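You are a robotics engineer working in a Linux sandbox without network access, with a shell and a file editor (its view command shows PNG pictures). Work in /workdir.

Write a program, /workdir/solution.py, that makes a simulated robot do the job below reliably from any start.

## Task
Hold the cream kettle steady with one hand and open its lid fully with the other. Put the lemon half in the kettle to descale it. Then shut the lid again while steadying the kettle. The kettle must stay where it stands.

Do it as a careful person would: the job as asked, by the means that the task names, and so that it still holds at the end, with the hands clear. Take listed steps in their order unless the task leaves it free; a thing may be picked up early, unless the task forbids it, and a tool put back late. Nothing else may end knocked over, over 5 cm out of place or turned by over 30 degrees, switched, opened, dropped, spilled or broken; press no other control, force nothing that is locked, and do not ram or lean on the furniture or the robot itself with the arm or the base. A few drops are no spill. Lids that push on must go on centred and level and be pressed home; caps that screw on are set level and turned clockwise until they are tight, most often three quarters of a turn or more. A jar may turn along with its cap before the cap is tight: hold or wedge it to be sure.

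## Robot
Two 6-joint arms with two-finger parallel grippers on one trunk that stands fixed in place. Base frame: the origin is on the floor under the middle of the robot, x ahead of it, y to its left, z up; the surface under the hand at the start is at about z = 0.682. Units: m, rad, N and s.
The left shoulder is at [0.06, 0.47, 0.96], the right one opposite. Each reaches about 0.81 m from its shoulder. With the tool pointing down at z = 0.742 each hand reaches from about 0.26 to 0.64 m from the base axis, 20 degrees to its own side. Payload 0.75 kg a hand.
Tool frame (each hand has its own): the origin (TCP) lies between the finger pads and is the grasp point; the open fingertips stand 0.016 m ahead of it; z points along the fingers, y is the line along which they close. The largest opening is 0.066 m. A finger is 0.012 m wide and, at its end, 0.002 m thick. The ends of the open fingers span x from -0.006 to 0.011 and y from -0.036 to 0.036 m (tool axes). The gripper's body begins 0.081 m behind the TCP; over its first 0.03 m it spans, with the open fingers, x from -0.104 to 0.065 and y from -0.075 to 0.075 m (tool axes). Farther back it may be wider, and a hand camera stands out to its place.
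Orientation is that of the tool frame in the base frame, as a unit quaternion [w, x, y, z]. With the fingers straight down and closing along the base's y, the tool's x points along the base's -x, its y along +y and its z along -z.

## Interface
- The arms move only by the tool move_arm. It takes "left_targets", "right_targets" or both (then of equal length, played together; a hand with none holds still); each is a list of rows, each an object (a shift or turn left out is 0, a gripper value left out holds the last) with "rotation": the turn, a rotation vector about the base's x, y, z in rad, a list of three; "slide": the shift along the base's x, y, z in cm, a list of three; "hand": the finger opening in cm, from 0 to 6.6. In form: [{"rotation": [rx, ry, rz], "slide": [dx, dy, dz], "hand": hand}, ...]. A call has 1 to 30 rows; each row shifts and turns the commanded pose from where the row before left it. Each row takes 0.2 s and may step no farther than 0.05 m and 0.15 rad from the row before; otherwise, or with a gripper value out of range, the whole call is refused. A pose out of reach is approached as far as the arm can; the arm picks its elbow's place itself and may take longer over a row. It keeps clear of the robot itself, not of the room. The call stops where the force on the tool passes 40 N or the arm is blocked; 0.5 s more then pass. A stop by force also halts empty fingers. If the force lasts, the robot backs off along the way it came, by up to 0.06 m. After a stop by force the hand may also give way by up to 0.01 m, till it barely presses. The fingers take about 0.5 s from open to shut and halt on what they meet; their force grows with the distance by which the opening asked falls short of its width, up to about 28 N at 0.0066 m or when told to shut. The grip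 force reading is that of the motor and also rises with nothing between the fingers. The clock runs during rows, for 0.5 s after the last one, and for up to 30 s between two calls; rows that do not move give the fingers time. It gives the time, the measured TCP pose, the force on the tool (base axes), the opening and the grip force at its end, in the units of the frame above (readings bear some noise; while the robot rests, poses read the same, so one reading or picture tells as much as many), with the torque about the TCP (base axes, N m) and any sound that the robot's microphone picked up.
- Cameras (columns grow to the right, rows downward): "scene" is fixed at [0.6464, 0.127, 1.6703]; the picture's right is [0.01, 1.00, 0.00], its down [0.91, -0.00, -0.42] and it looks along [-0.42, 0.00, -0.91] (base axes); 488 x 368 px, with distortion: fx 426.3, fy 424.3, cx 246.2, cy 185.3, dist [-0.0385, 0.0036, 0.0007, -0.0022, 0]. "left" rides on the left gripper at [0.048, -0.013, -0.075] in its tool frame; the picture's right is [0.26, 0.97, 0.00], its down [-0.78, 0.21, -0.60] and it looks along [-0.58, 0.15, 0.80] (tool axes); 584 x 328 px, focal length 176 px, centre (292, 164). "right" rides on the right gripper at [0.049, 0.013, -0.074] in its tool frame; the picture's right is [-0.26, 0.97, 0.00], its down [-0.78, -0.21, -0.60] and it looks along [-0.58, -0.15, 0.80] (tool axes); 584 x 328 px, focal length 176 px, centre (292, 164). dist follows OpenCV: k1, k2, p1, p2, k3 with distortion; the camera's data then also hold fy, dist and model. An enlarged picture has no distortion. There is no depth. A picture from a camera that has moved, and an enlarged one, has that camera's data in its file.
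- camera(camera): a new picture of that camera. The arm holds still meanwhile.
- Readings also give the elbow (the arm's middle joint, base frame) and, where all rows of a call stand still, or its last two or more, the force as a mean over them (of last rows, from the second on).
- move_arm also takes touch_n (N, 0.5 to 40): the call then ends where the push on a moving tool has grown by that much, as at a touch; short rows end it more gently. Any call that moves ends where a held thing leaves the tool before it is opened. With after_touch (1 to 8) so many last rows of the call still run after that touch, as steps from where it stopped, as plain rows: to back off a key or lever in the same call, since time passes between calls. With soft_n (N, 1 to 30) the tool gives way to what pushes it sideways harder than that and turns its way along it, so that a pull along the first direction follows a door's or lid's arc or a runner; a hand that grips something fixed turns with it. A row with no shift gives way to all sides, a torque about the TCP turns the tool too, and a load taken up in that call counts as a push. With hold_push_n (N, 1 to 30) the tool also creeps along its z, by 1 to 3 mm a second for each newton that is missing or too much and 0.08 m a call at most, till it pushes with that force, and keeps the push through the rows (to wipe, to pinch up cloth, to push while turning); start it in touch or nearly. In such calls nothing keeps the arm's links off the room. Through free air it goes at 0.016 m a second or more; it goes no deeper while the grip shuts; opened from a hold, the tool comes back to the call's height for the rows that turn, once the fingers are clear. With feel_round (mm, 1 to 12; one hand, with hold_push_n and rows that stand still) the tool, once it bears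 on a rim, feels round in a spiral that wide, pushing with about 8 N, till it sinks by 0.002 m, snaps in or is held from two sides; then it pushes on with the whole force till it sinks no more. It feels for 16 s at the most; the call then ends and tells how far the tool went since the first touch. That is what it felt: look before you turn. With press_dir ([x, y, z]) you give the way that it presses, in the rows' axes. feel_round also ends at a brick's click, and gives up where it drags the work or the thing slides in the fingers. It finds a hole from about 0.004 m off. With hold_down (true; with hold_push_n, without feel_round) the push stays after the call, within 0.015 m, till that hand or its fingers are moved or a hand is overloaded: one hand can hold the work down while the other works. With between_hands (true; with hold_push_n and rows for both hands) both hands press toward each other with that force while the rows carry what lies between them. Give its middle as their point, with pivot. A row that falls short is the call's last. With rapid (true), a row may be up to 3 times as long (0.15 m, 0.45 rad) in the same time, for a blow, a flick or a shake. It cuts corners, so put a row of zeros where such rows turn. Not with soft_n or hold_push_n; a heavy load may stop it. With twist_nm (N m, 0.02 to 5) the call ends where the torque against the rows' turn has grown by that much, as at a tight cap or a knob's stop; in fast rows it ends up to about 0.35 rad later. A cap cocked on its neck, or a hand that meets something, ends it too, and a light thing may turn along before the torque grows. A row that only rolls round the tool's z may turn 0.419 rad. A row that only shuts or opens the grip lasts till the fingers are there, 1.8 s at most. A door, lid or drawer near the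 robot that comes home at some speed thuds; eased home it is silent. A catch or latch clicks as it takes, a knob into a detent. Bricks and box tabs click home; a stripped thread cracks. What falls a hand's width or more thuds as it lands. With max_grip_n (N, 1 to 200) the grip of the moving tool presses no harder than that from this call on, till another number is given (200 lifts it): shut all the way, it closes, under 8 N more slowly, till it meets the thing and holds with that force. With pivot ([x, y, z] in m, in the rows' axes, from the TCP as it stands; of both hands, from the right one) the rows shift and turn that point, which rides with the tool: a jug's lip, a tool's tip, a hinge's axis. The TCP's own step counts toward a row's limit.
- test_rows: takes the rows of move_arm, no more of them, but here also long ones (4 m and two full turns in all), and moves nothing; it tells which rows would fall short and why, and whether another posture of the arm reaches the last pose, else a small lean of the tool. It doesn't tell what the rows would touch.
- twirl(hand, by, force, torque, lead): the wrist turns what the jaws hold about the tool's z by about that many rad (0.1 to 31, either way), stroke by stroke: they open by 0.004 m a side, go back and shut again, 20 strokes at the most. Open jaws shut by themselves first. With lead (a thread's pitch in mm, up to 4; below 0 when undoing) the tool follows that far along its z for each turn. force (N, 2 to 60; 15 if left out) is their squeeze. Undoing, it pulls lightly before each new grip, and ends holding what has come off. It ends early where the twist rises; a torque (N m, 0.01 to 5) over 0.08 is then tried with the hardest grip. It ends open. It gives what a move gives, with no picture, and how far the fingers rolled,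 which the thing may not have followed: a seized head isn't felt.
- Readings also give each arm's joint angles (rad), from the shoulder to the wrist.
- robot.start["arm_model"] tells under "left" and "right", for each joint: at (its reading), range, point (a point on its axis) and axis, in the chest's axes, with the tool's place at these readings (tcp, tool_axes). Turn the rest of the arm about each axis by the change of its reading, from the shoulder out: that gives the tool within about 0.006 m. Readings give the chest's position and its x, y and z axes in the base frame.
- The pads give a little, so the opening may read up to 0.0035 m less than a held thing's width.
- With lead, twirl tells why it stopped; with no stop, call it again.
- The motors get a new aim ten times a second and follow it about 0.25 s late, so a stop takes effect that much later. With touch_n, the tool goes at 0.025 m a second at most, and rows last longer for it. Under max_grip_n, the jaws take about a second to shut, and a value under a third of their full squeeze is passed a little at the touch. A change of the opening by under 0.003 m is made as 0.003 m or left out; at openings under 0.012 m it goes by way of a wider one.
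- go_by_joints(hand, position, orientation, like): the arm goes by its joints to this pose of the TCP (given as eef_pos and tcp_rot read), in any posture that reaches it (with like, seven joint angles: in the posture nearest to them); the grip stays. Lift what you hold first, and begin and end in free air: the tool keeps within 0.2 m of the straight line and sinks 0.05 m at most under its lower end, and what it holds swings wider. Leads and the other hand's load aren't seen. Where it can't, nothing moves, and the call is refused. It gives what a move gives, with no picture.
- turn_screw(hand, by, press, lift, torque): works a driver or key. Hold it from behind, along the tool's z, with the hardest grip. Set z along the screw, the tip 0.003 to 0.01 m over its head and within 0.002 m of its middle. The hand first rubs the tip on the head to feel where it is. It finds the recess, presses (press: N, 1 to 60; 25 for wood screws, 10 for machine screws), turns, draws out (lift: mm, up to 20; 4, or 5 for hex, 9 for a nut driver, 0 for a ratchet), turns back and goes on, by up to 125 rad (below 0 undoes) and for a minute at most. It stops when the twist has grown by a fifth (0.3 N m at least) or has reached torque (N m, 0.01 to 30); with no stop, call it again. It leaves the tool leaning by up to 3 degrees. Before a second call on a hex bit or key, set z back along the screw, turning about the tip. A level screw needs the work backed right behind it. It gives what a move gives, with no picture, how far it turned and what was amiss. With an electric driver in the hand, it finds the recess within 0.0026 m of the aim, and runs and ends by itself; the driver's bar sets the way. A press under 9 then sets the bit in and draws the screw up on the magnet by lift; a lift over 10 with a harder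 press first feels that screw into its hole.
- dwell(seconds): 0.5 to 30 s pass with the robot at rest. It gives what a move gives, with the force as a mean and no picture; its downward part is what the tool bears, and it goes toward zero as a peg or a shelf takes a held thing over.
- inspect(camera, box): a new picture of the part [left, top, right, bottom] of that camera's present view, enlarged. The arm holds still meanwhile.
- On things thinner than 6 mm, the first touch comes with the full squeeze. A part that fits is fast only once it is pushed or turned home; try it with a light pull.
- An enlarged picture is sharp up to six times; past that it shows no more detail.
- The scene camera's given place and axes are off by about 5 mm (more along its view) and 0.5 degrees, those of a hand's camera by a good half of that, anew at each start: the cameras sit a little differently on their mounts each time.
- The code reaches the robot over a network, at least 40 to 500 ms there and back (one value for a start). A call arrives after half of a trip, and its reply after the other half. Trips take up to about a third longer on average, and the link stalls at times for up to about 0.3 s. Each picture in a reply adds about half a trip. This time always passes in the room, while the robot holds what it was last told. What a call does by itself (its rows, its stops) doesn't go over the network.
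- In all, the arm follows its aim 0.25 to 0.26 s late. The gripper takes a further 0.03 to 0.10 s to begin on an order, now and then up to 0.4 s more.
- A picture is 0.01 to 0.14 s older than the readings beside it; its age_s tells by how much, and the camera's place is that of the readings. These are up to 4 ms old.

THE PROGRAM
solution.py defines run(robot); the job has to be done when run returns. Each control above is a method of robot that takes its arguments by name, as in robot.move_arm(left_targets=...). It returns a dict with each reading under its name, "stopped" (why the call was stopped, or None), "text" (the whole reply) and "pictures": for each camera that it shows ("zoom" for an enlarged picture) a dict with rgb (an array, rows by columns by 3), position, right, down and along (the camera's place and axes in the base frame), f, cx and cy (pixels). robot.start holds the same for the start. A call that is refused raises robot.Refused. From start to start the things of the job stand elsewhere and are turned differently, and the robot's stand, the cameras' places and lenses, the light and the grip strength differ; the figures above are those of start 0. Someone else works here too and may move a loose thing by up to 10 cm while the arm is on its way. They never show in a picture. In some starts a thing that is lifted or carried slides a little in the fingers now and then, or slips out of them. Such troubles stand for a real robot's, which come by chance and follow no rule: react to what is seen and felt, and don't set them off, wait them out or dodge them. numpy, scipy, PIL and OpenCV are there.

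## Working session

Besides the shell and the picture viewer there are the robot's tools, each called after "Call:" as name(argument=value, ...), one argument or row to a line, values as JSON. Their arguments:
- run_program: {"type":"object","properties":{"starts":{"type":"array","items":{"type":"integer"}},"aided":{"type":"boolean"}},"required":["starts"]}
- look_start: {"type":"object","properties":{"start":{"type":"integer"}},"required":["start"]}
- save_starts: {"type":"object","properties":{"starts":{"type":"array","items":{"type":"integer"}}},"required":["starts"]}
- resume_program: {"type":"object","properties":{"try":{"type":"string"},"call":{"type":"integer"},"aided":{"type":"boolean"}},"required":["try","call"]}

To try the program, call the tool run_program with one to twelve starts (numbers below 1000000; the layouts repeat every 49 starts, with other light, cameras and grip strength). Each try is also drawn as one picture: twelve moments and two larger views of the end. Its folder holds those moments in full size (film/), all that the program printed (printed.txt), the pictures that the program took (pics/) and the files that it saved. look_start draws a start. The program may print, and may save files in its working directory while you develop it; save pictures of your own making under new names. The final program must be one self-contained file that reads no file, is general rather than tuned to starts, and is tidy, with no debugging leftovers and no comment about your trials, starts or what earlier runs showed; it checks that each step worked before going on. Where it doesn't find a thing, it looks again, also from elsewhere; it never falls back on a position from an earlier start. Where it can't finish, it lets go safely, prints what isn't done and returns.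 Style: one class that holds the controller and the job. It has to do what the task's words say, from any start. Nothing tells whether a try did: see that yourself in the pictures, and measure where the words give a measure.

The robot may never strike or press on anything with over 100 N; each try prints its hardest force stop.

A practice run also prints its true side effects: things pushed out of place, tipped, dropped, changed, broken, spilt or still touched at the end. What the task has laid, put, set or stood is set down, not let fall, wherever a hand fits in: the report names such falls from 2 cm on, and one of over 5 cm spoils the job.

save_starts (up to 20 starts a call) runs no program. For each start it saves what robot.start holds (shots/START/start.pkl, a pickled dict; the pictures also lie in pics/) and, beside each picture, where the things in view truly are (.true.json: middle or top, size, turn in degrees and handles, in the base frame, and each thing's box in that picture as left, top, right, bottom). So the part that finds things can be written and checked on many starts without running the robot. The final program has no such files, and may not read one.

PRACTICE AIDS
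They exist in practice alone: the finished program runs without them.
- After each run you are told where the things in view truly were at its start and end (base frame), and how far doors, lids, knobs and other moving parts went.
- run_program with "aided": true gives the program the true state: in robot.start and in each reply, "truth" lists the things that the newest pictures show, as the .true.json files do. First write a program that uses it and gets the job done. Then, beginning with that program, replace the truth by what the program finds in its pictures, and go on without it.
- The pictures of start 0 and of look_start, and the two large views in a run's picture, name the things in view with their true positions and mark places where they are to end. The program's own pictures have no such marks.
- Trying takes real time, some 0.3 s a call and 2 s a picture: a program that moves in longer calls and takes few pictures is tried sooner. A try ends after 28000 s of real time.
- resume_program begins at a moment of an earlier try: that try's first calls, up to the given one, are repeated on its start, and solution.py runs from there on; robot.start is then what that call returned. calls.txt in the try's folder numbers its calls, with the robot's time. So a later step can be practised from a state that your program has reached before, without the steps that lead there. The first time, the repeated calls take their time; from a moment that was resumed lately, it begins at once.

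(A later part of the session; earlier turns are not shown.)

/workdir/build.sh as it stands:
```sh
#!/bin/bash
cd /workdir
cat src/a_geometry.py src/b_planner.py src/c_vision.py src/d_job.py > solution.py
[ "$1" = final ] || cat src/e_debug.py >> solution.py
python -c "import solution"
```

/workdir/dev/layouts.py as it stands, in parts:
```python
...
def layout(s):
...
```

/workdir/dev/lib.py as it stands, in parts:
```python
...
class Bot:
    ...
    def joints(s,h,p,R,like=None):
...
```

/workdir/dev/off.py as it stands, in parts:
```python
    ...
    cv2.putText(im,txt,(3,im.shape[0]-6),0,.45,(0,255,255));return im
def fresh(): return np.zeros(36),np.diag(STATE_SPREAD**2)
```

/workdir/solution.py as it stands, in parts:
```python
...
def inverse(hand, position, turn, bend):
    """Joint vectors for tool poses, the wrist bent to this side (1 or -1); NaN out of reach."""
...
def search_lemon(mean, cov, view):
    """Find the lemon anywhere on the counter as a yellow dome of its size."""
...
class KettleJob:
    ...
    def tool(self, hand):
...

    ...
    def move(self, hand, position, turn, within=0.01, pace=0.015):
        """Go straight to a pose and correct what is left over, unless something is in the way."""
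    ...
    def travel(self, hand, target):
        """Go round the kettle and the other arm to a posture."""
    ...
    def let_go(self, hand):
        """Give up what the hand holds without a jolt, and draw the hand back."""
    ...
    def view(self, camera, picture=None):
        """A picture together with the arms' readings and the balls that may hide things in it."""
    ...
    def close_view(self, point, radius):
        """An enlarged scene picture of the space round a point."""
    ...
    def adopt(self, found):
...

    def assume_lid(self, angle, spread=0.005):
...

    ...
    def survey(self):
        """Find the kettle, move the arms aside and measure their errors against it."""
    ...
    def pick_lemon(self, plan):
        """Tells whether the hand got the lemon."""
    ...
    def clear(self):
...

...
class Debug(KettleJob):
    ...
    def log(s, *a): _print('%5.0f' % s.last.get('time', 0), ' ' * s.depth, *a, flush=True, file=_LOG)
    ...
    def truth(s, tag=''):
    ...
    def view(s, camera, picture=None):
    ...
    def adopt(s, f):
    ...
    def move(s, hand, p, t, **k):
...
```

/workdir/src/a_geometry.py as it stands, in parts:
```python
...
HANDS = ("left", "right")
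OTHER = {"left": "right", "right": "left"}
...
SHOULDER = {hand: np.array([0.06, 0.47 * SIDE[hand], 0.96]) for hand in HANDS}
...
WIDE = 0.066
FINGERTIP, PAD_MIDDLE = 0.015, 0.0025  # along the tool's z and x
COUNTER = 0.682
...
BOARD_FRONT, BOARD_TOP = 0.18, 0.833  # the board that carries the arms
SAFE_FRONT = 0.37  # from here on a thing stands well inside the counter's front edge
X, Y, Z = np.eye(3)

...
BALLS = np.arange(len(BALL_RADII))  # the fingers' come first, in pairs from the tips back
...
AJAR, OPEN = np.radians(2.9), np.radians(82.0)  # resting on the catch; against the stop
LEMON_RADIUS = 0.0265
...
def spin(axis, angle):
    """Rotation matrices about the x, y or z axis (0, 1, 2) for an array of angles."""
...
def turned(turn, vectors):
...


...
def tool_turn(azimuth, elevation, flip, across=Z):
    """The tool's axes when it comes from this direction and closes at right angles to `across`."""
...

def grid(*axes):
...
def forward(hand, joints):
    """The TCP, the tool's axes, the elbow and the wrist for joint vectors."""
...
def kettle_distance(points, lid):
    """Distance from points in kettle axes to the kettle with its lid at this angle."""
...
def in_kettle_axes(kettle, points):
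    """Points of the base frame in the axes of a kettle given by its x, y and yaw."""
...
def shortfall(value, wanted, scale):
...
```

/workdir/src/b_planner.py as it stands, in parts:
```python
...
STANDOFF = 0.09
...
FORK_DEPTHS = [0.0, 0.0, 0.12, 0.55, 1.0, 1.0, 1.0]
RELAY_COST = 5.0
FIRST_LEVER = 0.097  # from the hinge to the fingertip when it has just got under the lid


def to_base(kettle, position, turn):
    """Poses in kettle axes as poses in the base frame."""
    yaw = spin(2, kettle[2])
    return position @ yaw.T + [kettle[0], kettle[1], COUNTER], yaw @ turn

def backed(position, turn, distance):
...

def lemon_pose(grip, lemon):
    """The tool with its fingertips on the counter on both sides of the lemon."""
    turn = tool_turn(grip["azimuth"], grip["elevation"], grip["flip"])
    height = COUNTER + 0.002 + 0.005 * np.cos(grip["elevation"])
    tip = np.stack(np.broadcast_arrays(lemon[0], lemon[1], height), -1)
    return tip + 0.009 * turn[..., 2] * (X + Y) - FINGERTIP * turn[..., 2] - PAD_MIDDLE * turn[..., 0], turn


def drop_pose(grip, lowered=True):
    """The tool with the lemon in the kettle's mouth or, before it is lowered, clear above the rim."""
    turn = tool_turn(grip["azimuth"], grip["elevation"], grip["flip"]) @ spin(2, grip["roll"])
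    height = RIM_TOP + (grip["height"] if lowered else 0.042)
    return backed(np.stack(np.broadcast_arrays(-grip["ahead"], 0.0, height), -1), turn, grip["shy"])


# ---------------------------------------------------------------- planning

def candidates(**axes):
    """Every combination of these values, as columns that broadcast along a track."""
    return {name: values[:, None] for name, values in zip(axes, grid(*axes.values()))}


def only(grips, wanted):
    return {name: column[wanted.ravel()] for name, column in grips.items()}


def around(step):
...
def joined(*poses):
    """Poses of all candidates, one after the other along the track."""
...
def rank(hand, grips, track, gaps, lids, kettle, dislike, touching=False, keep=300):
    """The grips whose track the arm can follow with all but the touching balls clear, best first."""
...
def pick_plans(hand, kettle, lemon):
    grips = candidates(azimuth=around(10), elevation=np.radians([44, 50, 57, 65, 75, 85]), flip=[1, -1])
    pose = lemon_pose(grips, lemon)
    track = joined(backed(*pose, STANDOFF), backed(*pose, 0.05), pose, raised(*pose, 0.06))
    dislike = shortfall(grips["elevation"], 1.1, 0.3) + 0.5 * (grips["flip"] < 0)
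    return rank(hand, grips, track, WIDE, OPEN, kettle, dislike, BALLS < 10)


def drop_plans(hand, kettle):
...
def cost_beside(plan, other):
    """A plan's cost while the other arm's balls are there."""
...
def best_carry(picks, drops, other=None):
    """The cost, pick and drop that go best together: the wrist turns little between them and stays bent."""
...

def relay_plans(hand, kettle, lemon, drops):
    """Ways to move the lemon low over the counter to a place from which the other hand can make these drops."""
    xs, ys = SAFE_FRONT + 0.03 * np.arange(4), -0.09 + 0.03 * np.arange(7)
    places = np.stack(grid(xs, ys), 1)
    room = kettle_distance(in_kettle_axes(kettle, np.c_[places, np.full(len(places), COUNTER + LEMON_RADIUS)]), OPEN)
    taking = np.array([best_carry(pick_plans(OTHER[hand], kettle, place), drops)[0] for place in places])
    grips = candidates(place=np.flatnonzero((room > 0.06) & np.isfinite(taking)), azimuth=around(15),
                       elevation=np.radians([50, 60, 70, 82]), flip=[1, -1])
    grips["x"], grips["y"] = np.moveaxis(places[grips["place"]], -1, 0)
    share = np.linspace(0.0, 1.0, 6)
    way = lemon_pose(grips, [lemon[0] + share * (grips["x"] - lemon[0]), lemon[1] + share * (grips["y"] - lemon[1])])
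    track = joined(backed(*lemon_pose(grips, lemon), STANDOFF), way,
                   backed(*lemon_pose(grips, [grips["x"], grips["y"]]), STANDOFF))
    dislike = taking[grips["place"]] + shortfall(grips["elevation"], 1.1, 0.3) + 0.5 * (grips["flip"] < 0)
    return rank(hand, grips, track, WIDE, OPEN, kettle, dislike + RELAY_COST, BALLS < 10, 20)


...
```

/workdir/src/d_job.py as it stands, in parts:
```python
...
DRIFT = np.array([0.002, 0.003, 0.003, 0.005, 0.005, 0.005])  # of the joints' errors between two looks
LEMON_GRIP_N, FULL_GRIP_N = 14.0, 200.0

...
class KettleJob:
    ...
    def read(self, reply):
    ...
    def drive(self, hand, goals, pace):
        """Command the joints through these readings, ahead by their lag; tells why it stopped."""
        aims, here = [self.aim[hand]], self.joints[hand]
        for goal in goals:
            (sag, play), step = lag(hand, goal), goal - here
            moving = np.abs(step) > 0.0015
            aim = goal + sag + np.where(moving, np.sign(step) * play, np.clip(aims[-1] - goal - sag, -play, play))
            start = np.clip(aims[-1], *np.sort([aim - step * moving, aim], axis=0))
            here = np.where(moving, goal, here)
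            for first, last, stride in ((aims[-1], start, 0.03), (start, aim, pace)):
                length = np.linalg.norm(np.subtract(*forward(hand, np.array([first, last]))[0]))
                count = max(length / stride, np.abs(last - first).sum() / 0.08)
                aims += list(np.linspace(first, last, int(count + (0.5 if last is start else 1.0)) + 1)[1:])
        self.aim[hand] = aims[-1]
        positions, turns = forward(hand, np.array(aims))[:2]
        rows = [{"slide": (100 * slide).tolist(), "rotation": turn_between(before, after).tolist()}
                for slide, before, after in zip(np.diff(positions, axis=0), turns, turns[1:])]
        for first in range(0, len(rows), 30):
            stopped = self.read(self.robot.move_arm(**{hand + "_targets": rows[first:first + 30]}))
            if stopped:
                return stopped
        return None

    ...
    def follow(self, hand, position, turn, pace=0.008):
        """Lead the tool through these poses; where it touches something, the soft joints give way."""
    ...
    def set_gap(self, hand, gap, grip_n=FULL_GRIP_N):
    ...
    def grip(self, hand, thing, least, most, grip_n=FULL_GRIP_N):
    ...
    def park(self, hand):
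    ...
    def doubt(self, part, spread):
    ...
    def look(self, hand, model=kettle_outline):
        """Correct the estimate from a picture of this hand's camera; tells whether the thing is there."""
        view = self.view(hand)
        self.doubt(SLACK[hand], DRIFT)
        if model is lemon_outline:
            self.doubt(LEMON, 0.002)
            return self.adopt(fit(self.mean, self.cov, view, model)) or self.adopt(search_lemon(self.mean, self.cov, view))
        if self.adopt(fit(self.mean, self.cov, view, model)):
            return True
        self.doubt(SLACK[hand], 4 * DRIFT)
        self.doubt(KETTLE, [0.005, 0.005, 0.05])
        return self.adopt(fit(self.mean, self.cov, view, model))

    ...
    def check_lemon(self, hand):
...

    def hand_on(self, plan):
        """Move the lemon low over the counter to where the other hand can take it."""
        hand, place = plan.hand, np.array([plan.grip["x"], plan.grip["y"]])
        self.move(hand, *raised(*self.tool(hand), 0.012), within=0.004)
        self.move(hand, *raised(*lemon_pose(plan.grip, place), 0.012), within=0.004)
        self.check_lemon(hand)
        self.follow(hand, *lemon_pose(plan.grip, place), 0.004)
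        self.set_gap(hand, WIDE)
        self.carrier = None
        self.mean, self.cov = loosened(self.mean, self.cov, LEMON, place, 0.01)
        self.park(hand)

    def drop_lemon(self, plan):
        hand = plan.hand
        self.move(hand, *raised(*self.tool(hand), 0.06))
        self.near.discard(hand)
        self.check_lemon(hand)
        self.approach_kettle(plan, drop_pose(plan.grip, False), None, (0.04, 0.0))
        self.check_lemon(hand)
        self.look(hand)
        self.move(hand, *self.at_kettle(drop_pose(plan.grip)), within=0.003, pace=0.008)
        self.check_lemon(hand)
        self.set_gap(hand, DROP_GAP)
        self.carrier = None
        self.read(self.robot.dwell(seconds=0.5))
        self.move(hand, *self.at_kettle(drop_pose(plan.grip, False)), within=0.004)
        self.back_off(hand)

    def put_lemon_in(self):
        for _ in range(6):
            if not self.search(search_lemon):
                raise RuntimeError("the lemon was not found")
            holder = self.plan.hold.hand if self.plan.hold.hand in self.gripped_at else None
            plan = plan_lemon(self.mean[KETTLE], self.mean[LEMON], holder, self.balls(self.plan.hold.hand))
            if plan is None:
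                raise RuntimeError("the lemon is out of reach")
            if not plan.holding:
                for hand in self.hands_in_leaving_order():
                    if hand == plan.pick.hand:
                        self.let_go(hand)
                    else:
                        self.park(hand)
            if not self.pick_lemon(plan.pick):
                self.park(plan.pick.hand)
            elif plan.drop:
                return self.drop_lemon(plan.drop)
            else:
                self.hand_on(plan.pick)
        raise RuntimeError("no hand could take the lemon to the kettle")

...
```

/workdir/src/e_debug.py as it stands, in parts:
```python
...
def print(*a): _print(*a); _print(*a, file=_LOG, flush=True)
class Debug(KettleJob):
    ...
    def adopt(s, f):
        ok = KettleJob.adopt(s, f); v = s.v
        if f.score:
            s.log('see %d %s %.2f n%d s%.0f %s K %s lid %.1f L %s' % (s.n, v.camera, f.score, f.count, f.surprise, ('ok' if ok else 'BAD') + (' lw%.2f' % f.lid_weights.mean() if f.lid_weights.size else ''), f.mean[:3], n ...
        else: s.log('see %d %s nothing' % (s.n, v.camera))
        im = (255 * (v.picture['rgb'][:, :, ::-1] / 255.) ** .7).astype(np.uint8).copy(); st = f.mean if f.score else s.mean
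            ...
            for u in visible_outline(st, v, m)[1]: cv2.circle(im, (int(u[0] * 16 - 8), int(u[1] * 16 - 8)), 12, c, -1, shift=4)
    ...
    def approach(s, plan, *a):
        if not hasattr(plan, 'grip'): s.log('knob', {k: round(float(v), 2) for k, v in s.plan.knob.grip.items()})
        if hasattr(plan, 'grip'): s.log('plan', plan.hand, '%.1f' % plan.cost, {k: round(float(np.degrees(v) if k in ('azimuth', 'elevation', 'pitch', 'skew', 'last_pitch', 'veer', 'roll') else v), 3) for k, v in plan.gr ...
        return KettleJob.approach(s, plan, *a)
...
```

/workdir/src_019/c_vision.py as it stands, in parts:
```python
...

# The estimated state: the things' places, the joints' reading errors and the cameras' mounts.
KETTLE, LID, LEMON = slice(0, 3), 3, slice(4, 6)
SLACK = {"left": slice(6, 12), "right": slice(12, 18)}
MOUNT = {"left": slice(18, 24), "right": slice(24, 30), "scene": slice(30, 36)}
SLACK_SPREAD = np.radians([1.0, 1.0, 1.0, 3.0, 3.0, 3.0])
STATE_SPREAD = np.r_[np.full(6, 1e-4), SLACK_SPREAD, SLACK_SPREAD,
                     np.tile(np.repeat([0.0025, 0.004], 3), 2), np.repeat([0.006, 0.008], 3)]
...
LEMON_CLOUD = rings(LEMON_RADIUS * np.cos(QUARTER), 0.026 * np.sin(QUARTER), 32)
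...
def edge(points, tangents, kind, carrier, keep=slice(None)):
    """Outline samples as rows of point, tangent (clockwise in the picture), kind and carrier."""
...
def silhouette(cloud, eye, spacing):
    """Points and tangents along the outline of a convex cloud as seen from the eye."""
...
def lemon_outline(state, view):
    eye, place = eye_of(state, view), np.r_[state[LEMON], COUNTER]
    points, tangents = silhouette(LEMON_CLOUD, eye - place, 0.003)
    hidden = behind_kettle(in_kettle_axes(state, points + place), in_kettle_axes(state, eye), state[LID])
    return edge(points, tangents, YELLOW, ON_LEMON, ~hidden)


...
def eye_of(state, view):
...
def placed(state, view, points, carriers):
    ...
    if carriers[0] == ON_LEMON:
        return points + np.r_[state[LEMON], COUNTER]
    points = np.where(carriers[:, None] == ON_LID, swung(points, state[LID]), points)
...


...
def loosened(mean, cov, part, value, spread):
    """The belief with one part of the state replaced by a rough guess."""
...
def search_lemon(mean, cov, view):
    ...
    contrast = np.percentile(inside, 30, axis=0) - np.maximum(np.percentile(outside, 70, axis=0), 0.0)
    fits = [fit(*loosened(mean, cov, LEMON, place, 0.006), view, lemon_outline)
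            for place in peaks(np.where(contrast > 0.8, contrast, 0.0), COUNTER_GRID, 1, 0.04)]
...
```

```bash
cd /workdir
python - <<'E'
def sub(f,a,b,n=1):
    s=open(f).read(); assert s.count(a)>=1,(f,a); assert n==0 or s.count(a)==n,(f,a,s.count(a)); open(f,'w').write(s.replace(a,b))
A,B,C,D,E_='src/a_geometry.py','src/b_planner.py','src/c_vision.py','src/d_job.py','src/e_debug.py'
sub(A,'SAFE_FRONT = 0.37  # from here on a thing stands well inside the counter\'s front edge\n','SAFE_FRONT, SAFE_RIGHT = 0.36, -0.16  # from here on a thing is well inside the counter\'s edges\n')
s=open(B).read();i=s.index('def lemon_pose');j=s.index('def drop_pose')
s=s[:i]+'''def lemon_pose(grip, lemon):
    """The tool round the lemon's rim, which lies on the counter or, with the cut side up, above it."""
    turn = tool_turn(grip["azimuth"], grip["elevation"], grip["flip"])
    x, y, cut_side_up = lemon
    if cut_side_up > 0.5:
        position = np.array([x, y, COUNTER + LEMON_RADIUS]) + 0.003 * turn[..., 2]
    else:
        tip = np.stack(np.broadcast_arrays(x, y, COUNTER + 0.002 + 0.005 * np.cos(grip["elevation"])), -1)
        position = tip + 0.009 * turn[..., 2] * (X + Y) - FINGERTIP * turn[..., 2]
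    return position - PAD_MIDDLE * turn[..., 0], turn


def shift_poses(grip, lemon):
    """The tool as it moves the lemon low over the counter and, if the grip says so, rolls it onto its edge."""
    position, turn = lemon_pose(grip, lemon)
    start = np.array([lemon[0], lemon[1], COUNTER + LEMON_RADIUS * lemon[2]])
    held = turned(np.swapaxes(turn, -1, -2), position - start)
    rolling = grip["roll"] != 0
    centre = np.stack([start[0] + SHIFT_WAY * (grip["x"] - start[0]), start[1] + SHIFT_WAY * (grip["y"] - start[1]),
                       start[2] + SHIFT_LIFT + rolling * SHIFT_ROLL_LIFT], -1)
    turn = (tool_turn(grip["azimuth"], grip["elevation"] - SHIFT_ROLL * grip["dip"], grip["flip"])
            @ spin(2, SHIFT_ROLL * grip["roll"]))
    return centre + turned(turn, held), turn


'''+s[j:]
i=s.index('def relay_plans')
s=s[:i]+'''def roll_path(place, azimuth):
    """Where a lemon is let go to come to rest at this place, and how far it rocks past it."""
    rolled = np.pi / 2 * LEMON_RADIUS * np.stack([np.cos(azimuth), np.sin(azimuth)], -1)
    return place - rolled, place + rolled


def lemon_room(kettle, places):
    """The distance from a lemon's middle at these places of the counter to the kettle."""
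    points = np.concatenate([places, np.full(places.shape[:-1] + (1,), COUNTER + LEMON_RADIUS)], -1)
    return kettle_distance(in_kettle_axes(kettle, points), OPEN)


def shift_plans(hand, kettle, lemon, places, place_costs):
    """Ways to leave the lemon, cut side up, at one of these places."""
    if lemon[2] > 0.5:
        tilts = dict(elevation=np.radians([45, 57, 70, 82]), dip=[0.0], roll=[0.0])
    else:
        tilts = dict(elevation=np.radians([44, 48, 53]), dip=np.radians([0, 8, 18]), roll=[np.pi, -np.pi])
    grips = candidates(place=np.arange(len(places)), azimuth=around(15), flip=[1, -1], **tilts)
    place, rolling = places[grips["place"]], grips["roll"] != 0
    release, far = np.where(rolling[..., None], roll_path(place, grips["azimuth"]), place)
    grips["x"], grips["y"] = np.moveaxis(release, -1, 0)
    way = lemon[:2] + np.linspace(0.3, 1.0, 4)[:, None] * (release - lemon[:2])
    room = lemon_room(kettle, np.concatenate([way, far], 1)).min(1, keepdims=True)
    tilt = np.pi - 2 * grips["elevation"] + grips["dip"]
    dislike = (place_costs[grips["place"]] + 8 * np.linalg.norm(release - lemon[:2], axis=-1)
               + shortfall(room, 0.075, 0.025) + rolling * shortfall(tilt, 1.7, 0.2))
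    wanted = ((np.minimum(release, far) > [SAFE_FRONT, SAFE_RIGHT]).all(-1) & (room > 0.04) & (~rolling | (tilt > 1.45)))
    grips, dislike = only(grips, wanted), dislike[wanted][:, None]
    poses = shift_poses(grips, lemon)
    first, last = lemon_pose(grips, lemon), (poses[0][:, -1:], poses[1][:, -1:])
    track = joined(backed(*first, STANDOFF), first, poses, backed(*last, STANDOFF))
    return rank(hand, grips, track, WIDE, OPEN, kettle, dislike, BALLS < 10, 30)


def plan_lemon(kettle, lemon, holder, holder_balls):
    """The next move of the lemon: into the kettle, or first to a place where it lies well for that.

    Lying on its cut side, the lemon can be pinched only by the very fingertips, so it is turned over first.
    """
    drops = {hand: drop_plans(hand, kettle) for hand in HANDS}

    def best_way_in(place):
        picks = {hand: pick_plans(hand, kettle, np.r_[place[:2], 1.0]) for hand in HANDS}
        options = [best_carry(picks[hand], drops[hand]) + (False,) for hand in HANDS]
        if holder:
            cost, pick, drop = best_carry(picks[OTHER[holder]], drops[OTHER[holder]], holder_balls)
            options.append((cost - HOLD_BONUS, pick, drop, True))
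        return min(options, key=lambda option: option[0])

    options = [best_way_in(lemon)] if lemon[2] > 0.5 else []
    if not options or options[0][0] > 8.0:
        places = np.stack(grid(SAFE_FRONT + 0.01 + 0.035 * np.arange(5), SAFE_RIGHT + 0.01 + 0.035 * np.arange(8)), 1)
        places = places[lemon_room(kettle, places) > 0.06]
        costs = np.array([best_way_in(place)[0] for place in places])
        for hand in HANDS:
            for plan in shift_plans(hand, kettle, lemon, places[np.isfinite(costs)], costs[np.isfinite(costs)] + 6.0):
                options.append((plan.cost, plan, None, False))
                if holder == OTHER[hand]:
                    options.append((cost_beside(plan, holder_balls) - HOLD_BONUS, plan, None, True))
    cost, pick, drop, holding = min(options, key=lambda option: option[0], default=(np.inf, None, None, False))
    return SimpleNamespace(pick=pick, drop=drop, holding=holding) if np.isfinite(cost) else None

'''
open(B,'w').write(s)
sub(B,'RELAY_COST = 5.0\n','')
sub(B,'''has just got under the lid
''','''has just got under the lid
SHIFT_WAY = np.array([0.0, 0.33, 0.67, 1.0, 1.0, 1.0, 1.0, 1.0, 1.0, 1.0])  # shares of the way and of the roll
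SHIFT_ROLL = np.array([0.0, 0.0, 0.0, 0.0, 0.0, 0.25, 0.5, 0.75, 1.0, 1.0])
SHIFT_LIFT = np.r_[np.full(9, 0.012), 0.0]
SHIFT_ROLL_LIFT = np.array([0.0, 0.0, 0.0, 0.0, 0.008, 0.028, 0.03, 0.028, 0.024, LEMON_RADIUS])
HOLD_BONUS = 2.0  # in the planner's costs, for leaving the hand on the handle
''')
sub(B,'''    return rank(hand, grips, track, WIDE, OPEN, kettle, dislike, BALLS < 10)
''','''    return rank(hand, grips, track, WIDE, OPEN, kettle, dislike, BALLS < 6)
''')
sub(C,'''# The estimated state: the things' places, the joints' reading errors and the cameras' mounts.
KETTLE, LID, LEMON = slice(0, 3), 3, slice(4, 6)
SLACK = {"left": slice(6, 12), "right": slice(12, 18)}
MOUNT = {"left": slice(18, 24), "right": slice(24, 30), "scene": slice(30, 36)}''','''# The estimated state: the kettle's x, y and yaw, the lid's angle, the lemon's x, y and whether its
# cut side is up (1) or down (0), the joints' reading errors and the cameras' mounts.
KETTLE, LID, LEMON = slice(0, 3), 3, slice(4, 7)
SLACK = {"left": slice(7, 13), "right": slice(13, 19)}
MOUNT = {"left": slice(19, 25), "right": slice(25, 31), "scene": slice(31, 37)}''')
sub(C,'np.full(6, 1e-4), SLACK_SPREAD','np.full(7, 1e-4), SLACK_SPREAD')
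sub(C,'''    eye, place = eye_of(state, view), np.r_[state[LEMON], COUNTER]
    points, tangents = silhouette(LEMON_CLOUD, eye - place, 0.003)
''','''    eye, place = eye_of(state, view), np.r_[state[LEMON][:2], COUNTER]
    cloud = LEMON_RADIUS * Z + LEMON_CLOUD * (X + Y - Z) if state[LEMON][2] > 0.5 else LEMON_CLOUD
    points, tangents = silhouette(cloud, eye - place, 0.003)
''')
sub(C,'return points + np.r_[state[LEMON], COUNTER]','return points + np.r_[state[LEMON][:2], COUNTER]')
sub(C,'''loosened(mean, cov, LEMON, place, 0.006), view, lemon_outline)''','''loosened(mean, cov, LEMON, np.r_[place, mean[LEMON][2]], [0.008, 0.008, 1e-4]), view, lemon_outline)''')
sub(D,'self.doubt(LEMON, 0.002)','self.doubt(LEMON, [0.002, 0.002, 0.0])')
s=open(D).read();i=s.index('    def hand_on');j=s.index('    def drop_lemon')
s=s[:i]+'''    def shift_lemon(self, plan):
        """Leave the lemon where it is easy to take; set on its edge, it rolls onto its peel."""
        hand = plan.hand
        positions, turns = shift_poses(plan.grip, self.mean[LEMON])
        self.follow(hand, positions[:-1], turns[:-1], 0.015)
        self.check_lemon(hand)
        self.follow(hand, positions[-1], turns[-1], 0.004)
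        self.set_gap(hand, WIDE)
        self.carrier = None
        self.mean[LEMON] = [plan.grip["x"], plan.grip["y"], 1.0]
        self.park(hand)

'''+s[j:]
open(D,'w').write(s)
sub(D,'self.hand_on(plan.pick)','self.shift_lemon(plan.pick)')
sub(D,'count = max(length / stride, np.abs(last - first).sum() / 0.08)','count = max(length / stride, np.abs(last - first) @ ROW_SHARES)')
sub(D,'LEMON_GRIP_N, FULL_GRIP_N = 14.0, 200.0','ROW_SHARES = np.array([12.5, 12.5, 12.5, 12.5, 12.5, 7.5])  # rows for each joint\'s turn by a radian\nLEMON_GRIP_N, FULL_GRIP_N = 10.0, 200.0')
sub(E_,'hand_on','shift_lemon')
sub(E_,"'veer', 'roll')","'veer', 'roll', 'dip')")
sub(E_,"f.mean[4:6]","f.mean[4:7]")
sub('dev/off.py','np.zeros(36)','np.zeros(37)')
E
cat > dev/lplans.py <<'E'
from off import *
def g(p):
    if p is None: return '-'
    d=np.linalg.norm(forward(p.hand,p.joints)[3]-SHOULDER[p.hand],axis=1).max()
    return p.hand[0].upper()+'%.1f['%p.cost+','.join(f'{np.degrees(v):.0f}' if k in('azimuth','elevation','dip','roll') else f'{v*1000:.0f}' if k in('x','y','height','ahead','shy') else f'{v:g}' for k,v in p.grip.items() if k!='place')+']%.0f'%(d*1000)
for s in (range(49) if len(sys.argv)<2 else map(int,sys.argv[1:])):
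    k,l=layout(s);t=time.time();P=plan_lemon(k,np.r_[l,0],None,None);t=time.time()-t;o=f'{s} {np.degrees(k[2]):.0f} '
    if P:
        p=P.pick;o+=g(p);place=np.array([p.grip['x'],p.grip['y']]);place=roll_path(place,p.grip['azimuth'])[1]
        P=plan_lemon(k,np.r_[place,1],None,None);o+=' -> '+(g(P.pick)+' '+g(P.drop) if P else 'NONE')
    print(o,'%.0fs'%t,flush=True)
E
./build.sh; cd dev; (python lplans.py $(seq 0 2 48) > /tmp/a.txt &  python lplans.py $(seq 1 2 48) > /tmp/b.txt; wait); cat /tmp/a.txt /tmp/b.txt | sort -n
```

```text
0 -147 R11.7[270,1,44,0,180,370,-3]515 -> L1.3[150,57,1]519 L1.3[220,57,-1,0,8,3,0]512 2s
1 3 R9.1[180,1,44,0,180,447,-150]415 -> R0.1[170,65,1]433 R1.5[210,35,1,12,8,3,0]522 2s
2 -18 R10.5[270,1,44,0,-180,370,-3]459 -> L1.2[130,65,1]526 L0.5[170,57,1,0,8,3,0]513 2s
3 16 R10.1[270,1,44,0,-180,370,32]484 -> L0.5[150,65,1]506 L0.6[160,57,1,0,8,3,0]510 2s
4 -53 R10.2[195,1,44,0,180,445,-34]479 -> L2.1[150,57,1]534 L0.8[230,57,1,0,8,3,0]390 2s
5 84 R8.7[180,1,44,0,180,517,-150]468 -> R0.1[220,75,1]479 R1.2[150,57,1,0,8,3,0]533 2s
6 -89 R9.4[270,1,44,0,-180,370,32]484 -> L0.6[90,65,1]510 L0.6[200,57,1,0,8,3,0]418 2s
7 173 R12.0[270,1,44,0,-180,370,-73]413 -> R0.1[280,65,1]431 R4.8[100,25,1,12,18,12,0]543 3s
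8 22 R8.6[270,-1,53,18,-180,440,-73]482 -> R0.2[180,65,1]470 R1.3[190,35,1,12,8,3,0]518 2s
9 -77 R9.6[270,1,44,0,-180,370,32]484 -> L0.6[90,65,1]510 L0.5[190,57,1,0,8,3,0]504 2s
10 98 R8.9[195,1,44,0,180,445,-104]455 -> R0.1[280,65,1]458 R1.4[170,35,1,12,8,3,0]522 3s
11 1 R8.6[180,1,44,0,180,482,-150]436 -> R0.1[170,65,1]455 R1.7[210,35,1,12,8,3,0]530 2s
12 178 R17.6[180,1,44,0,180,517,-150]469 -> R0.2[260,65,1]473 R9.9[90,15,1,12,18,12,0]565 2s
13 7 R9.2[180,-1,48,18,180,517,-150]484 -> R0.2[190,75,1]485 R1.3[210,45,1,12,8,3,0]513 1s
14 -4 R7.6[180,1,44,0,180,447,-150]415 -> R0.0[200,85,1]460 R0.8[230,57,1,0,8,3,0]510 1s
15 -124  2s
16 80 R10.5[270,1,44,0,-180,370,-73]413 -> R0.2[280,57,1]422 R3.0[170,15,1,24,8,3,0]527 3s
17 -29 R10.1[180,-1,48,8,180,447,-150]437 -> R0.1[170,65,1]433 R3.0[240,25,1,12,8,12,0]532 2s
18 -155 R11.3[270,1,44,0,-180,370,-3]459 -> L1.2[130,65,1]526 L1.4[240,45,1,12,8,3,0]514 2s
19 -95  2s
20 -5 R10.7[270,1,44,0,180,370,-3]483 -> L1.3[150,57,1]519 L0.4[180,57,1,0,8,3,0]431 2s
21 -163 R12.3[195,1,44,0,180,445,1]514 -> L1.4[150,65,-1]520 L1.6[240,35,1,12,8,3,0]527 2s
22 -154 R12.3[195,1,44,0,180,445,1]522 -> L2.0[170,57,-1]526 L0.8[230,57,1,0,8,3,0]492 2s
23 75 R8.8[180,-1,48,8,180,447,-115]461 -> R0.1[180,65,1]448 R1.6[140,35,1,12,8,3,0]529 3s
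24 173 R10.5[180,1,44,0,180,447,-150]415 -> R0.1[280,65,1]438 R3.5[110,25,1,12,8,12,0]540 3s
25 -13 R9.1[270,1,44,0,-180,370,32]484 -> L0.5[150,65,1]506 L0.4[180,57,1,0,8,3,0]451 2s
26 -88 R11.0[270,1,44,0,-180,370,-38]435 -> L3.3[140,57,-1]538 L0.4[180,57,1,0,8,3,0]425 2s
27 -48 R10.0[270,1,44,0,-180,370,-3]459 -> L1.3[90,57,1]521 L0.6[160,57,1,0,8,3,0]419 2s
28 -44 R9.5[180,1,44,0,180,447,-150]415 -> R0.1[170,65,1]433 R2.0[240,35,1,12,8,3,0]536 1s
29 -93  1s
30 97 R7.7[270,1,44,0,-180,370,-73]413 -> R0.0[240,85,1]460 R1.0[150,57,1,0,8,3,0]528 3s
31 -67 R13.5[195,1,44,0,180,445,-69]451 -> L5.3[140,50,1]541 L0.8[230,57,1,0,8,3,0]425 2s
32 15 R9.8[270,1,44,0,-180,370,-73]413 -> R0.1[180,65,1]429 R2.4[200,35,1,12,8,3,0]541 2s
33 -2  1s
34 -90 R9.8[270,1,44,0,-180,370,32]484 -> L0.6[90,65,1]510 L0.5[190,57,1,0,8,3,0]457 2s
35 -4 R8.7[270,1,44,0,-180,370,32]484 -> L0.5[150,65,1]506 L0.5[170,57,1,0,8,3,0]513 2s
36 152 R14.5[255,1,44,0,-180,486,-75]495 -> R0.5[260,57,1]477 R6.0[110,15,1,24,8,12,0]554 3s
37 -97 R9.7[270,1,44,0,-180,370,-3]459 -> L1.3[90,57,1]521 L0.5[190,57,1,0,8,3,0]507 2s
38 101 R13.2[180,-1,48,8,180,517,-115]533 -> R0.5[260,57,1]477 R3.1[150,15,1,24,8,3,0]523 3s
39 5 R10.0[270,1,44,0,-180,370,-3]469 -> L1.3[150,57,1]519 L0.4[180,57,1,0,8,3,0]437 2s
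40 -97 R15.7[270,-1,48,8,180,370,-38]516 -> L3.2[150,50,1]537 L1.0[180,70,-1,0,8,3,0]519 1s
41 106 R8.1[180,1,44,0,180,447,-150]415 -> R0.1[280,65,1]438 R1.2[150,35,1,12,8,3,0]500 2s
42 -76 R10.7[270,1,44,0,-180,370,-3]459 -> L1.3[110,65,1]527 L0.5[190,57,1,0,8,3,0]424 1s
43 98 R9.9[180,-1,48,8,180,447,-150]425 -> R0.1[170,65,1]433 R2.9[110,25,1,12,8,12,0]526 3s
44 -10 R12.0[270,-1,53,18,-180,440,-73]495 -> R0.2[180,65,1]470 R2.5[230,35,1,12,8,3,0]541 2s
45 22 R8.8[270,1,44,0,-180,370,-73]413 -> R0.0[180,75,1]445 R1.2[190,45,1,12,8,3,0]517 2s
46 25 R7.8[180,1,44,0,180,517,-150]473 -> R0.2[190,75,1]485 R0.5[190,57,1,0,8,3,0]491 1s
47 -39 R12.5[195,1,44,0,180,445,-104]456 -> R0.3[180,57,1]437 R4.7[250,15,1,24,8,3,0]550 2s
48 139 R13.2[195,1,44,0,180,445,-104]423 -> R0.3[270,57,1]434 R5.8[120,15,1,24,8,12,0]552 3s
```

```bash
cd /workdir && cat > dev/exp_lemon.py <<'E'

def rel(d, h):
    d.truth(); P, T = d.tool(h)
    l = d.tr.get('lemon half')
    d.log('G', d.gap[h], d.last[h + '_grasp_force'], 'rel', np.round((np.array(l['centre']) - P) @ T * 1e3) if l else None, l and l['tilt'])
def run(robot):
    d = Debug(robot); h = 'right'
    try:
        d.survey(); d.assume_lid(0.0); deep = 0
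        for n in range(9):
            try:
                d.truth(); l = d.tr['lemon half']; up = l['tilt'] > 90
                d.mean[6] = up
                if not d.adopt(search_lemon(d.mean, d.cov, d.view('scene'))):
                    d.mean, d.cov = loosened(d.mean, d.cov, LEMON, [*l['centre'][:2], up], [.008, .008, 1e-4])
                if not up:
                    p = plan_lemon(d.mean[KETTLE], d.mean[LEMON], None, None).pick
                    if not d.pick_lemon(p): d.park('right'); continue
                    _park = d.park; d.park = lambda h: None
                    d.shift_lemon(p); d.park = _park
                    for k in range(6): d.read(robot.dwell(seconds=0.5)); d.truth('roll')
                    d.park(h); d.truth('rest'); d.adopt(SimpleNamespace(score=0, v=d.close_view(np.array(d.tr['lemon half']['centre']), .06))); continue
                p = pick_plans(h, d.mean[KETTLE], d.mean[LEMON])[0]
                if not d.pick_lemon(p): d.park('right'); continue
                P, T = d.tool(h); rel(d, h)
                d.move(h, P + [0, 0, .035], T); rel(d, h)
                for a in (1, 0, 1, 0):
                    d.move(h, P + [0.04 * a, -0.04 * a, 0.035 + .04 * a], T); rel(d, h)
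                d.let_go(h); d.travel(h, inverse(h, P + [0, -.12, .2], T, np.sign(d.joints[h][4])))
                deep += 1
                if deep == 4: break
            except RuntimeError as e:
                print('ERR', e); d.clear()
    finally:
        _p.dump(d.rec, open('rec.pkl', 'wb')); _p.dump(d.views, open('views.pkl', 'wb'))
E
./build.sh && cat dev/exp_lemon.py >> solution.py && python -c "import solution"
```

```text
(no output)
```

Call:
run_program(
  starts=[7,8,30,41,45,1],
  aided=true,
)

```text
start 7: the program ran to its end; ended at 193 s after 193 calls; force stops 0; side effects: none; picture: runs/022_start7/film.png
truly, at the start (base frame, m): kettle middle [0.372, 0.121, 0.78], turned 173.0 degrees; kettle lid middle [0.4, 0.117, 0.881], turned to -0.0 degrees (shut 0.0, open 82.0); lemon half middle [0.343, -0.124, 0.695], turned -176.0 degrees; kettle switch middle [0.36, 0.22, 0.704], turned to -0.0 degrees (shut 0.0, open 14.0); lid middle [0.52, 0.365, 0.777], turned -81.0 degrees; apricot jam jar middle [0.52, 0.365, 0.731], turned -81.0 degrees
truly, at the end (base frame, m): kettle middle [0.372, 0.121, 0.78], turned 173.0 degrees; kettle lid middle [0.4, 0.117, 0.881], turned to -0.0 degrees (shut 0.0, open 82.0); lemon half middle [0.359, -0.095, 0.695], turned -13.0 degrees; lid middle [0.52, 0.365, 0.777], turned -81.0 degrees; mixing bowl middle [0.72, -0.06, 0.728], turned -90.0 degrees; igniter button middle [0.622, -0.501, 0.72], slid to -0.0 (shut 0.0, open 0.004); apricot jam jar middle [0.52, 0.365, 0.731], turned -81.0 degrees; slice of bread middle [0.449, 0.56, 0.694]
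truly, parts that move: kettle lid turns from 0 (shut) to 82 (open) degrees: -0 at the start, -0 to -0 on the way, -0 at the end; kettle switch turns from 0 (shut) to 14 (open) degrees: -0 at the start, -0 to -0 on the way, -0 at the end; igniter button slides from 0 (shut) to 4 (open) mm: -0 at the start, -0 to -0 on the way, -0 at the end; left ring knob turns from 0 (shut) to 160 (open) degrees: 0 at the start, 0 to 0 on the way, 0 at the end
ERR the right hand lost its hold

start 8: the program ran to its end; ended at 151 s after 131 calls; force stops 0; side effects: none; picture: runs/022_start8/film.png
truly, at the start (base frame, m): kettle middle [0.379, 0.125, 0.78], turned 22.0 degrees; kettle lid middle [0.353, 0.115, 0.881], turned to -0.0 degrees (shut 0.0, open 82.0); lemon half middle [0.437, -0.062, 0.695], turned -92.0 degrees; lid middle [0.52, 0.315, 0.777], turned -81.0 degrees; kettle switch middle [0.438, 0.045, 0.704], turned to -0.0 degrees (shut 0.0, open 14.0)
truly, at the end (base frame, m): kettle middle [0.379, 0.125, 0.78], turned 22.0 degrees; kettle lid middle [0.353, 0.115, 0.881], turned to -0.0 degrees (shut 0.0, open 82.0); lemon half middle [0.403, -0.045, 0.697], turned 116.0 degrees; lid middle [0.52, 0.315, 0.777], turned -81.0 degrees; slice of bread middle [0.449, 0.51, 0.694]
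truly, parts that move: kettle lid turns from 0 (shut) to 82 (open) degrees: -0 at the start, -0 to -0 on the way, -0 at the end; kettle switch turns from 0 (shut) to 14 (open) degrees: -0 at the start, -0 to -0 on the way, -0 at the end

start 30: the program ran to its end; ended at 194 s after 187 calls; force stops 0; side effects: none; picture: runs/022_start30/film.png
truly, at the start (base frame, m): kettle middle [0.35, 0.117, 0.78], turned 97.0 degrees; kettle lid middle [0.353, 0.089, 0.881], turned to -0.0 degrees (shut 0.0, open 82.0); lemon half middle [0.341, -0.104, 0.695], turned -149.0 degrees; lid middle [0.52, 0.315, 0.777], turned -81.0 degrees; kettle switch middle [0.443, 0.153, 0.704], turned to -0.0 degrees (shut 0.0, open 14.0); apricot jam jar middle [0.52, 0.315, 0.731], turned -81.0 degrees
truly, at the end (base frame, m): kettle middle [0.35, 0.117, 0.78], turned 97.0 degrees; kettle lid middle [0.353, 0.089, 0.881], turned to -0.0 degrees (shut 0.0, open 82.0); lemon half middle [0.384, -0.121, 0.695], turned -34.0 degrees; mixing bowl middle [0.72, -0.11, 0.728], turned -90.0 degrees; lid middle [0.52, 0.315, 0.777], turned -81.0 degrees; slice of bread middle [0.449, 0.51, 0.694]
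truly, parts that move: kettle lid turns from 0 (shut) to 82 (open) degrees: -0 at the start, -0 to -0 on the way, -0 at the end; kettle switch turns from 0 (shut) to 14 (open) degrees: -0 at the start, -0 to -0 on the way, -0 at the end; toaster browning dial turns from 0 (shut) to 180 (open) degrees: 90 at the start, 90 to 90 on the way, 90 at the end; igniter button slides from 0 (shut) to 4 (open) mm: -0 at the start, -0 to -0 on the way, -0 at the end; left ring knob turns from 0 (shut) to 160 (open) degrees: 0 at the start, 0 to 0 on the way, 0 at the end; match box lid turns from 0 (shut) to 88 (open) degrees: -0 at the start, -0 to -0 on the way, -0 at the end

start 41: the program ran to its end; ended at 240 s after 184 calls; force stops 0; side effects: none; picture: runs/022_start41/film.png
truly, at the start (base frame, m): kettle middle [0.468, 0.047, 0.78], turned 106.0 degrees; kettle lid middle [0.476, 0.02, 0.881], turned to -0.0 degrees (shut 0.0, open 82.0); lemon half middle [0.456, -0.174, 0.695], turned 21.0 degrees; lid middle [0.52, 0.265, 0.777], turned -81.0 degrees; apricot jam jar middle [0.52, 0.265, 0.731], turned -81.0 degrees; kettle switch middle [0.554, 0.097, 0.704], turned to -0.0 degrees (shut 0.0, open 14.0); lid middle [0.63, 0.31, 0.777], turned -76.0 degrees
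truly, at the end (base frame, m): kettle middle [0.468, 0.047, 0.78], turned 106.0 degrees; kettle lid middle [0.476, 0.02, 0.881], turned to -0.0 degrees (shut 0.0, open 82.0); lemon half middle [0.416, -0.148, 0.695], turned -39.0 degrees; lid middle [0.52, 0.265, 0.777], turned -81.0 degrees; slice of bread middle [0.449, 0.46, 0.694]; bread tray middle [0.45, 0.53, 0.704], turned -90.0 degrees; toaster browning dial middle [0.573, 0.49, 0.751], turned to 90.0 degrees (shut 0.0, open 180.0)
truly, parts that move: kettle lid turns from 0 (shut) to 82 (open) degrees: -0 at the start, -0 to -0 on the way, -0 at the end; kettle switch turns from 0 (shut) to 14 (open) degrees: -0 at the start, -0 to -0 on the way, -0 at the end; toaster browning dial turns from 0 (shut) to 180 (open) degrees: 90 at the start, 90 to 90 on the way, 90 at the end; match box lid turns from 0 (shut) to 88 (open) degrees: -0 at the start, -0 to -0 on the way, -0 at the end

start 45: the program ran to its end; ended at 171 s after 179 calls; force stops 0; side effects: none; picture: runs/022_start45/film.png
truly, at the start (base frame, m): kettle middle [0.461, 0.065, 0.78], turned 22.0 degrees; kettle lid middle [0.435, 0.055, 0.881], turned to -0.0 degrees (shut 0.0, open 82.0); lemon half middle [0.384, -0.177, 0.695], turned 106.0 degrees; lid middle [0.52, 0.315, 0.777], turned -81.0 degrees; kettle switch middle [0.519, -0.016, 0.704], turned to -0.0 degrees (shut 0.0, open 14.0)
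truly, at the end (base frame, m): kettle middle [0.461, 0.065, 0.78], turned 22.0 degrees; kettle lid middle [0.435, 0.055, 0.881], turned to -0.0 degrees (shut 0.0, open 82.0); lemon half middle [0.367, -0.098, 0.695], turned 123.0 degrees; kettle switch middle [0.519, -0.016, 0.704], turned to -0.0 degrees (shut 0.0, open 14.0); mixing bowl middle [0.72, -0.11, 0.728], turned -90.0 degrees; lid middle [0.52, 0.315, 0.777], turned -81.0 degrees; slice of bread middle [0.449, 0.51, 0.694]
truly, parts that move: kettle lid turns from 0 (shut) to 82 (open) degrees: -0 at the start, -0 to -0 on the way, -0 at the end; kettle switch turns from 0 (shut) to 14 (open) degrees: -0 at the start, -0 to -0 on the way, -0 at the end; igniter button slides from 0 (shut) to 4 (open) mm: -0 at the start, -0 to -0 on the way, -0 at the end; left ring knob turns from 0 (shut) to 160 (open) degrees: 0 at the start, 0 to 0 on the way, 0 at the end; match box lid turns from 0 (shut) to 88 (open) degrees: -0 at the start, -0 to -0 on the way, -0 at the end

start 1: the program ran to its end; ended at 215 s after 189 calls; force stops 0; side effects: none; picture: runs/022_start1/film.png
truly, at the start (base frame, m): kettle middle [0.472, 0.083, 0.78], turned 3.0 degrees; kettle lid middle [0.444, 0.083, 0.881], turned to -0.0 degrees (shut 0.0, open 82.0); lemon half middle [0.399, -0.261, 0.695], turned 134.0 degrees; lid middle [0.57, 0.265, 0.777], turned -81.0 degrees; kettle switch middle [0.501, -0.012, 0.704], turned to -0.0 degrees (shut 0.0, open 14.0)
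truly, at the end (base frame, m): kettle middle [0.472, 0.083, 0.78], turned 3.0 degrees; kettle lid middle [0.444, 0.083, 0.881], turned to -0.0 degrees (shut 0.0, open 82.0); lemon half middle [0.417, -0.146, 0.695], turned -129.0 degrees; kettle switch middle [0.501, -0.012, 0.704], turned to -0.0 degrees (shut 0.0, open 14.0); mixing bowl middle [0.77, -0.16, 0.728], turned -90.0 degrees
truly, parts that move: kettle lid turns from 0 (shut) to 82 (open) degrees: -0 at the start, -0 to -0 on the way, -0 at the end; kettle switch turns from 0 (shut) to 14 (open) degrees: -0 at the start, -0 to -0 on the way, -0 at the end; igniter button slides from 0 (shut) to 4 (open) mm: -0 at the start, -0 to -0 on the way, -0 at the end
```

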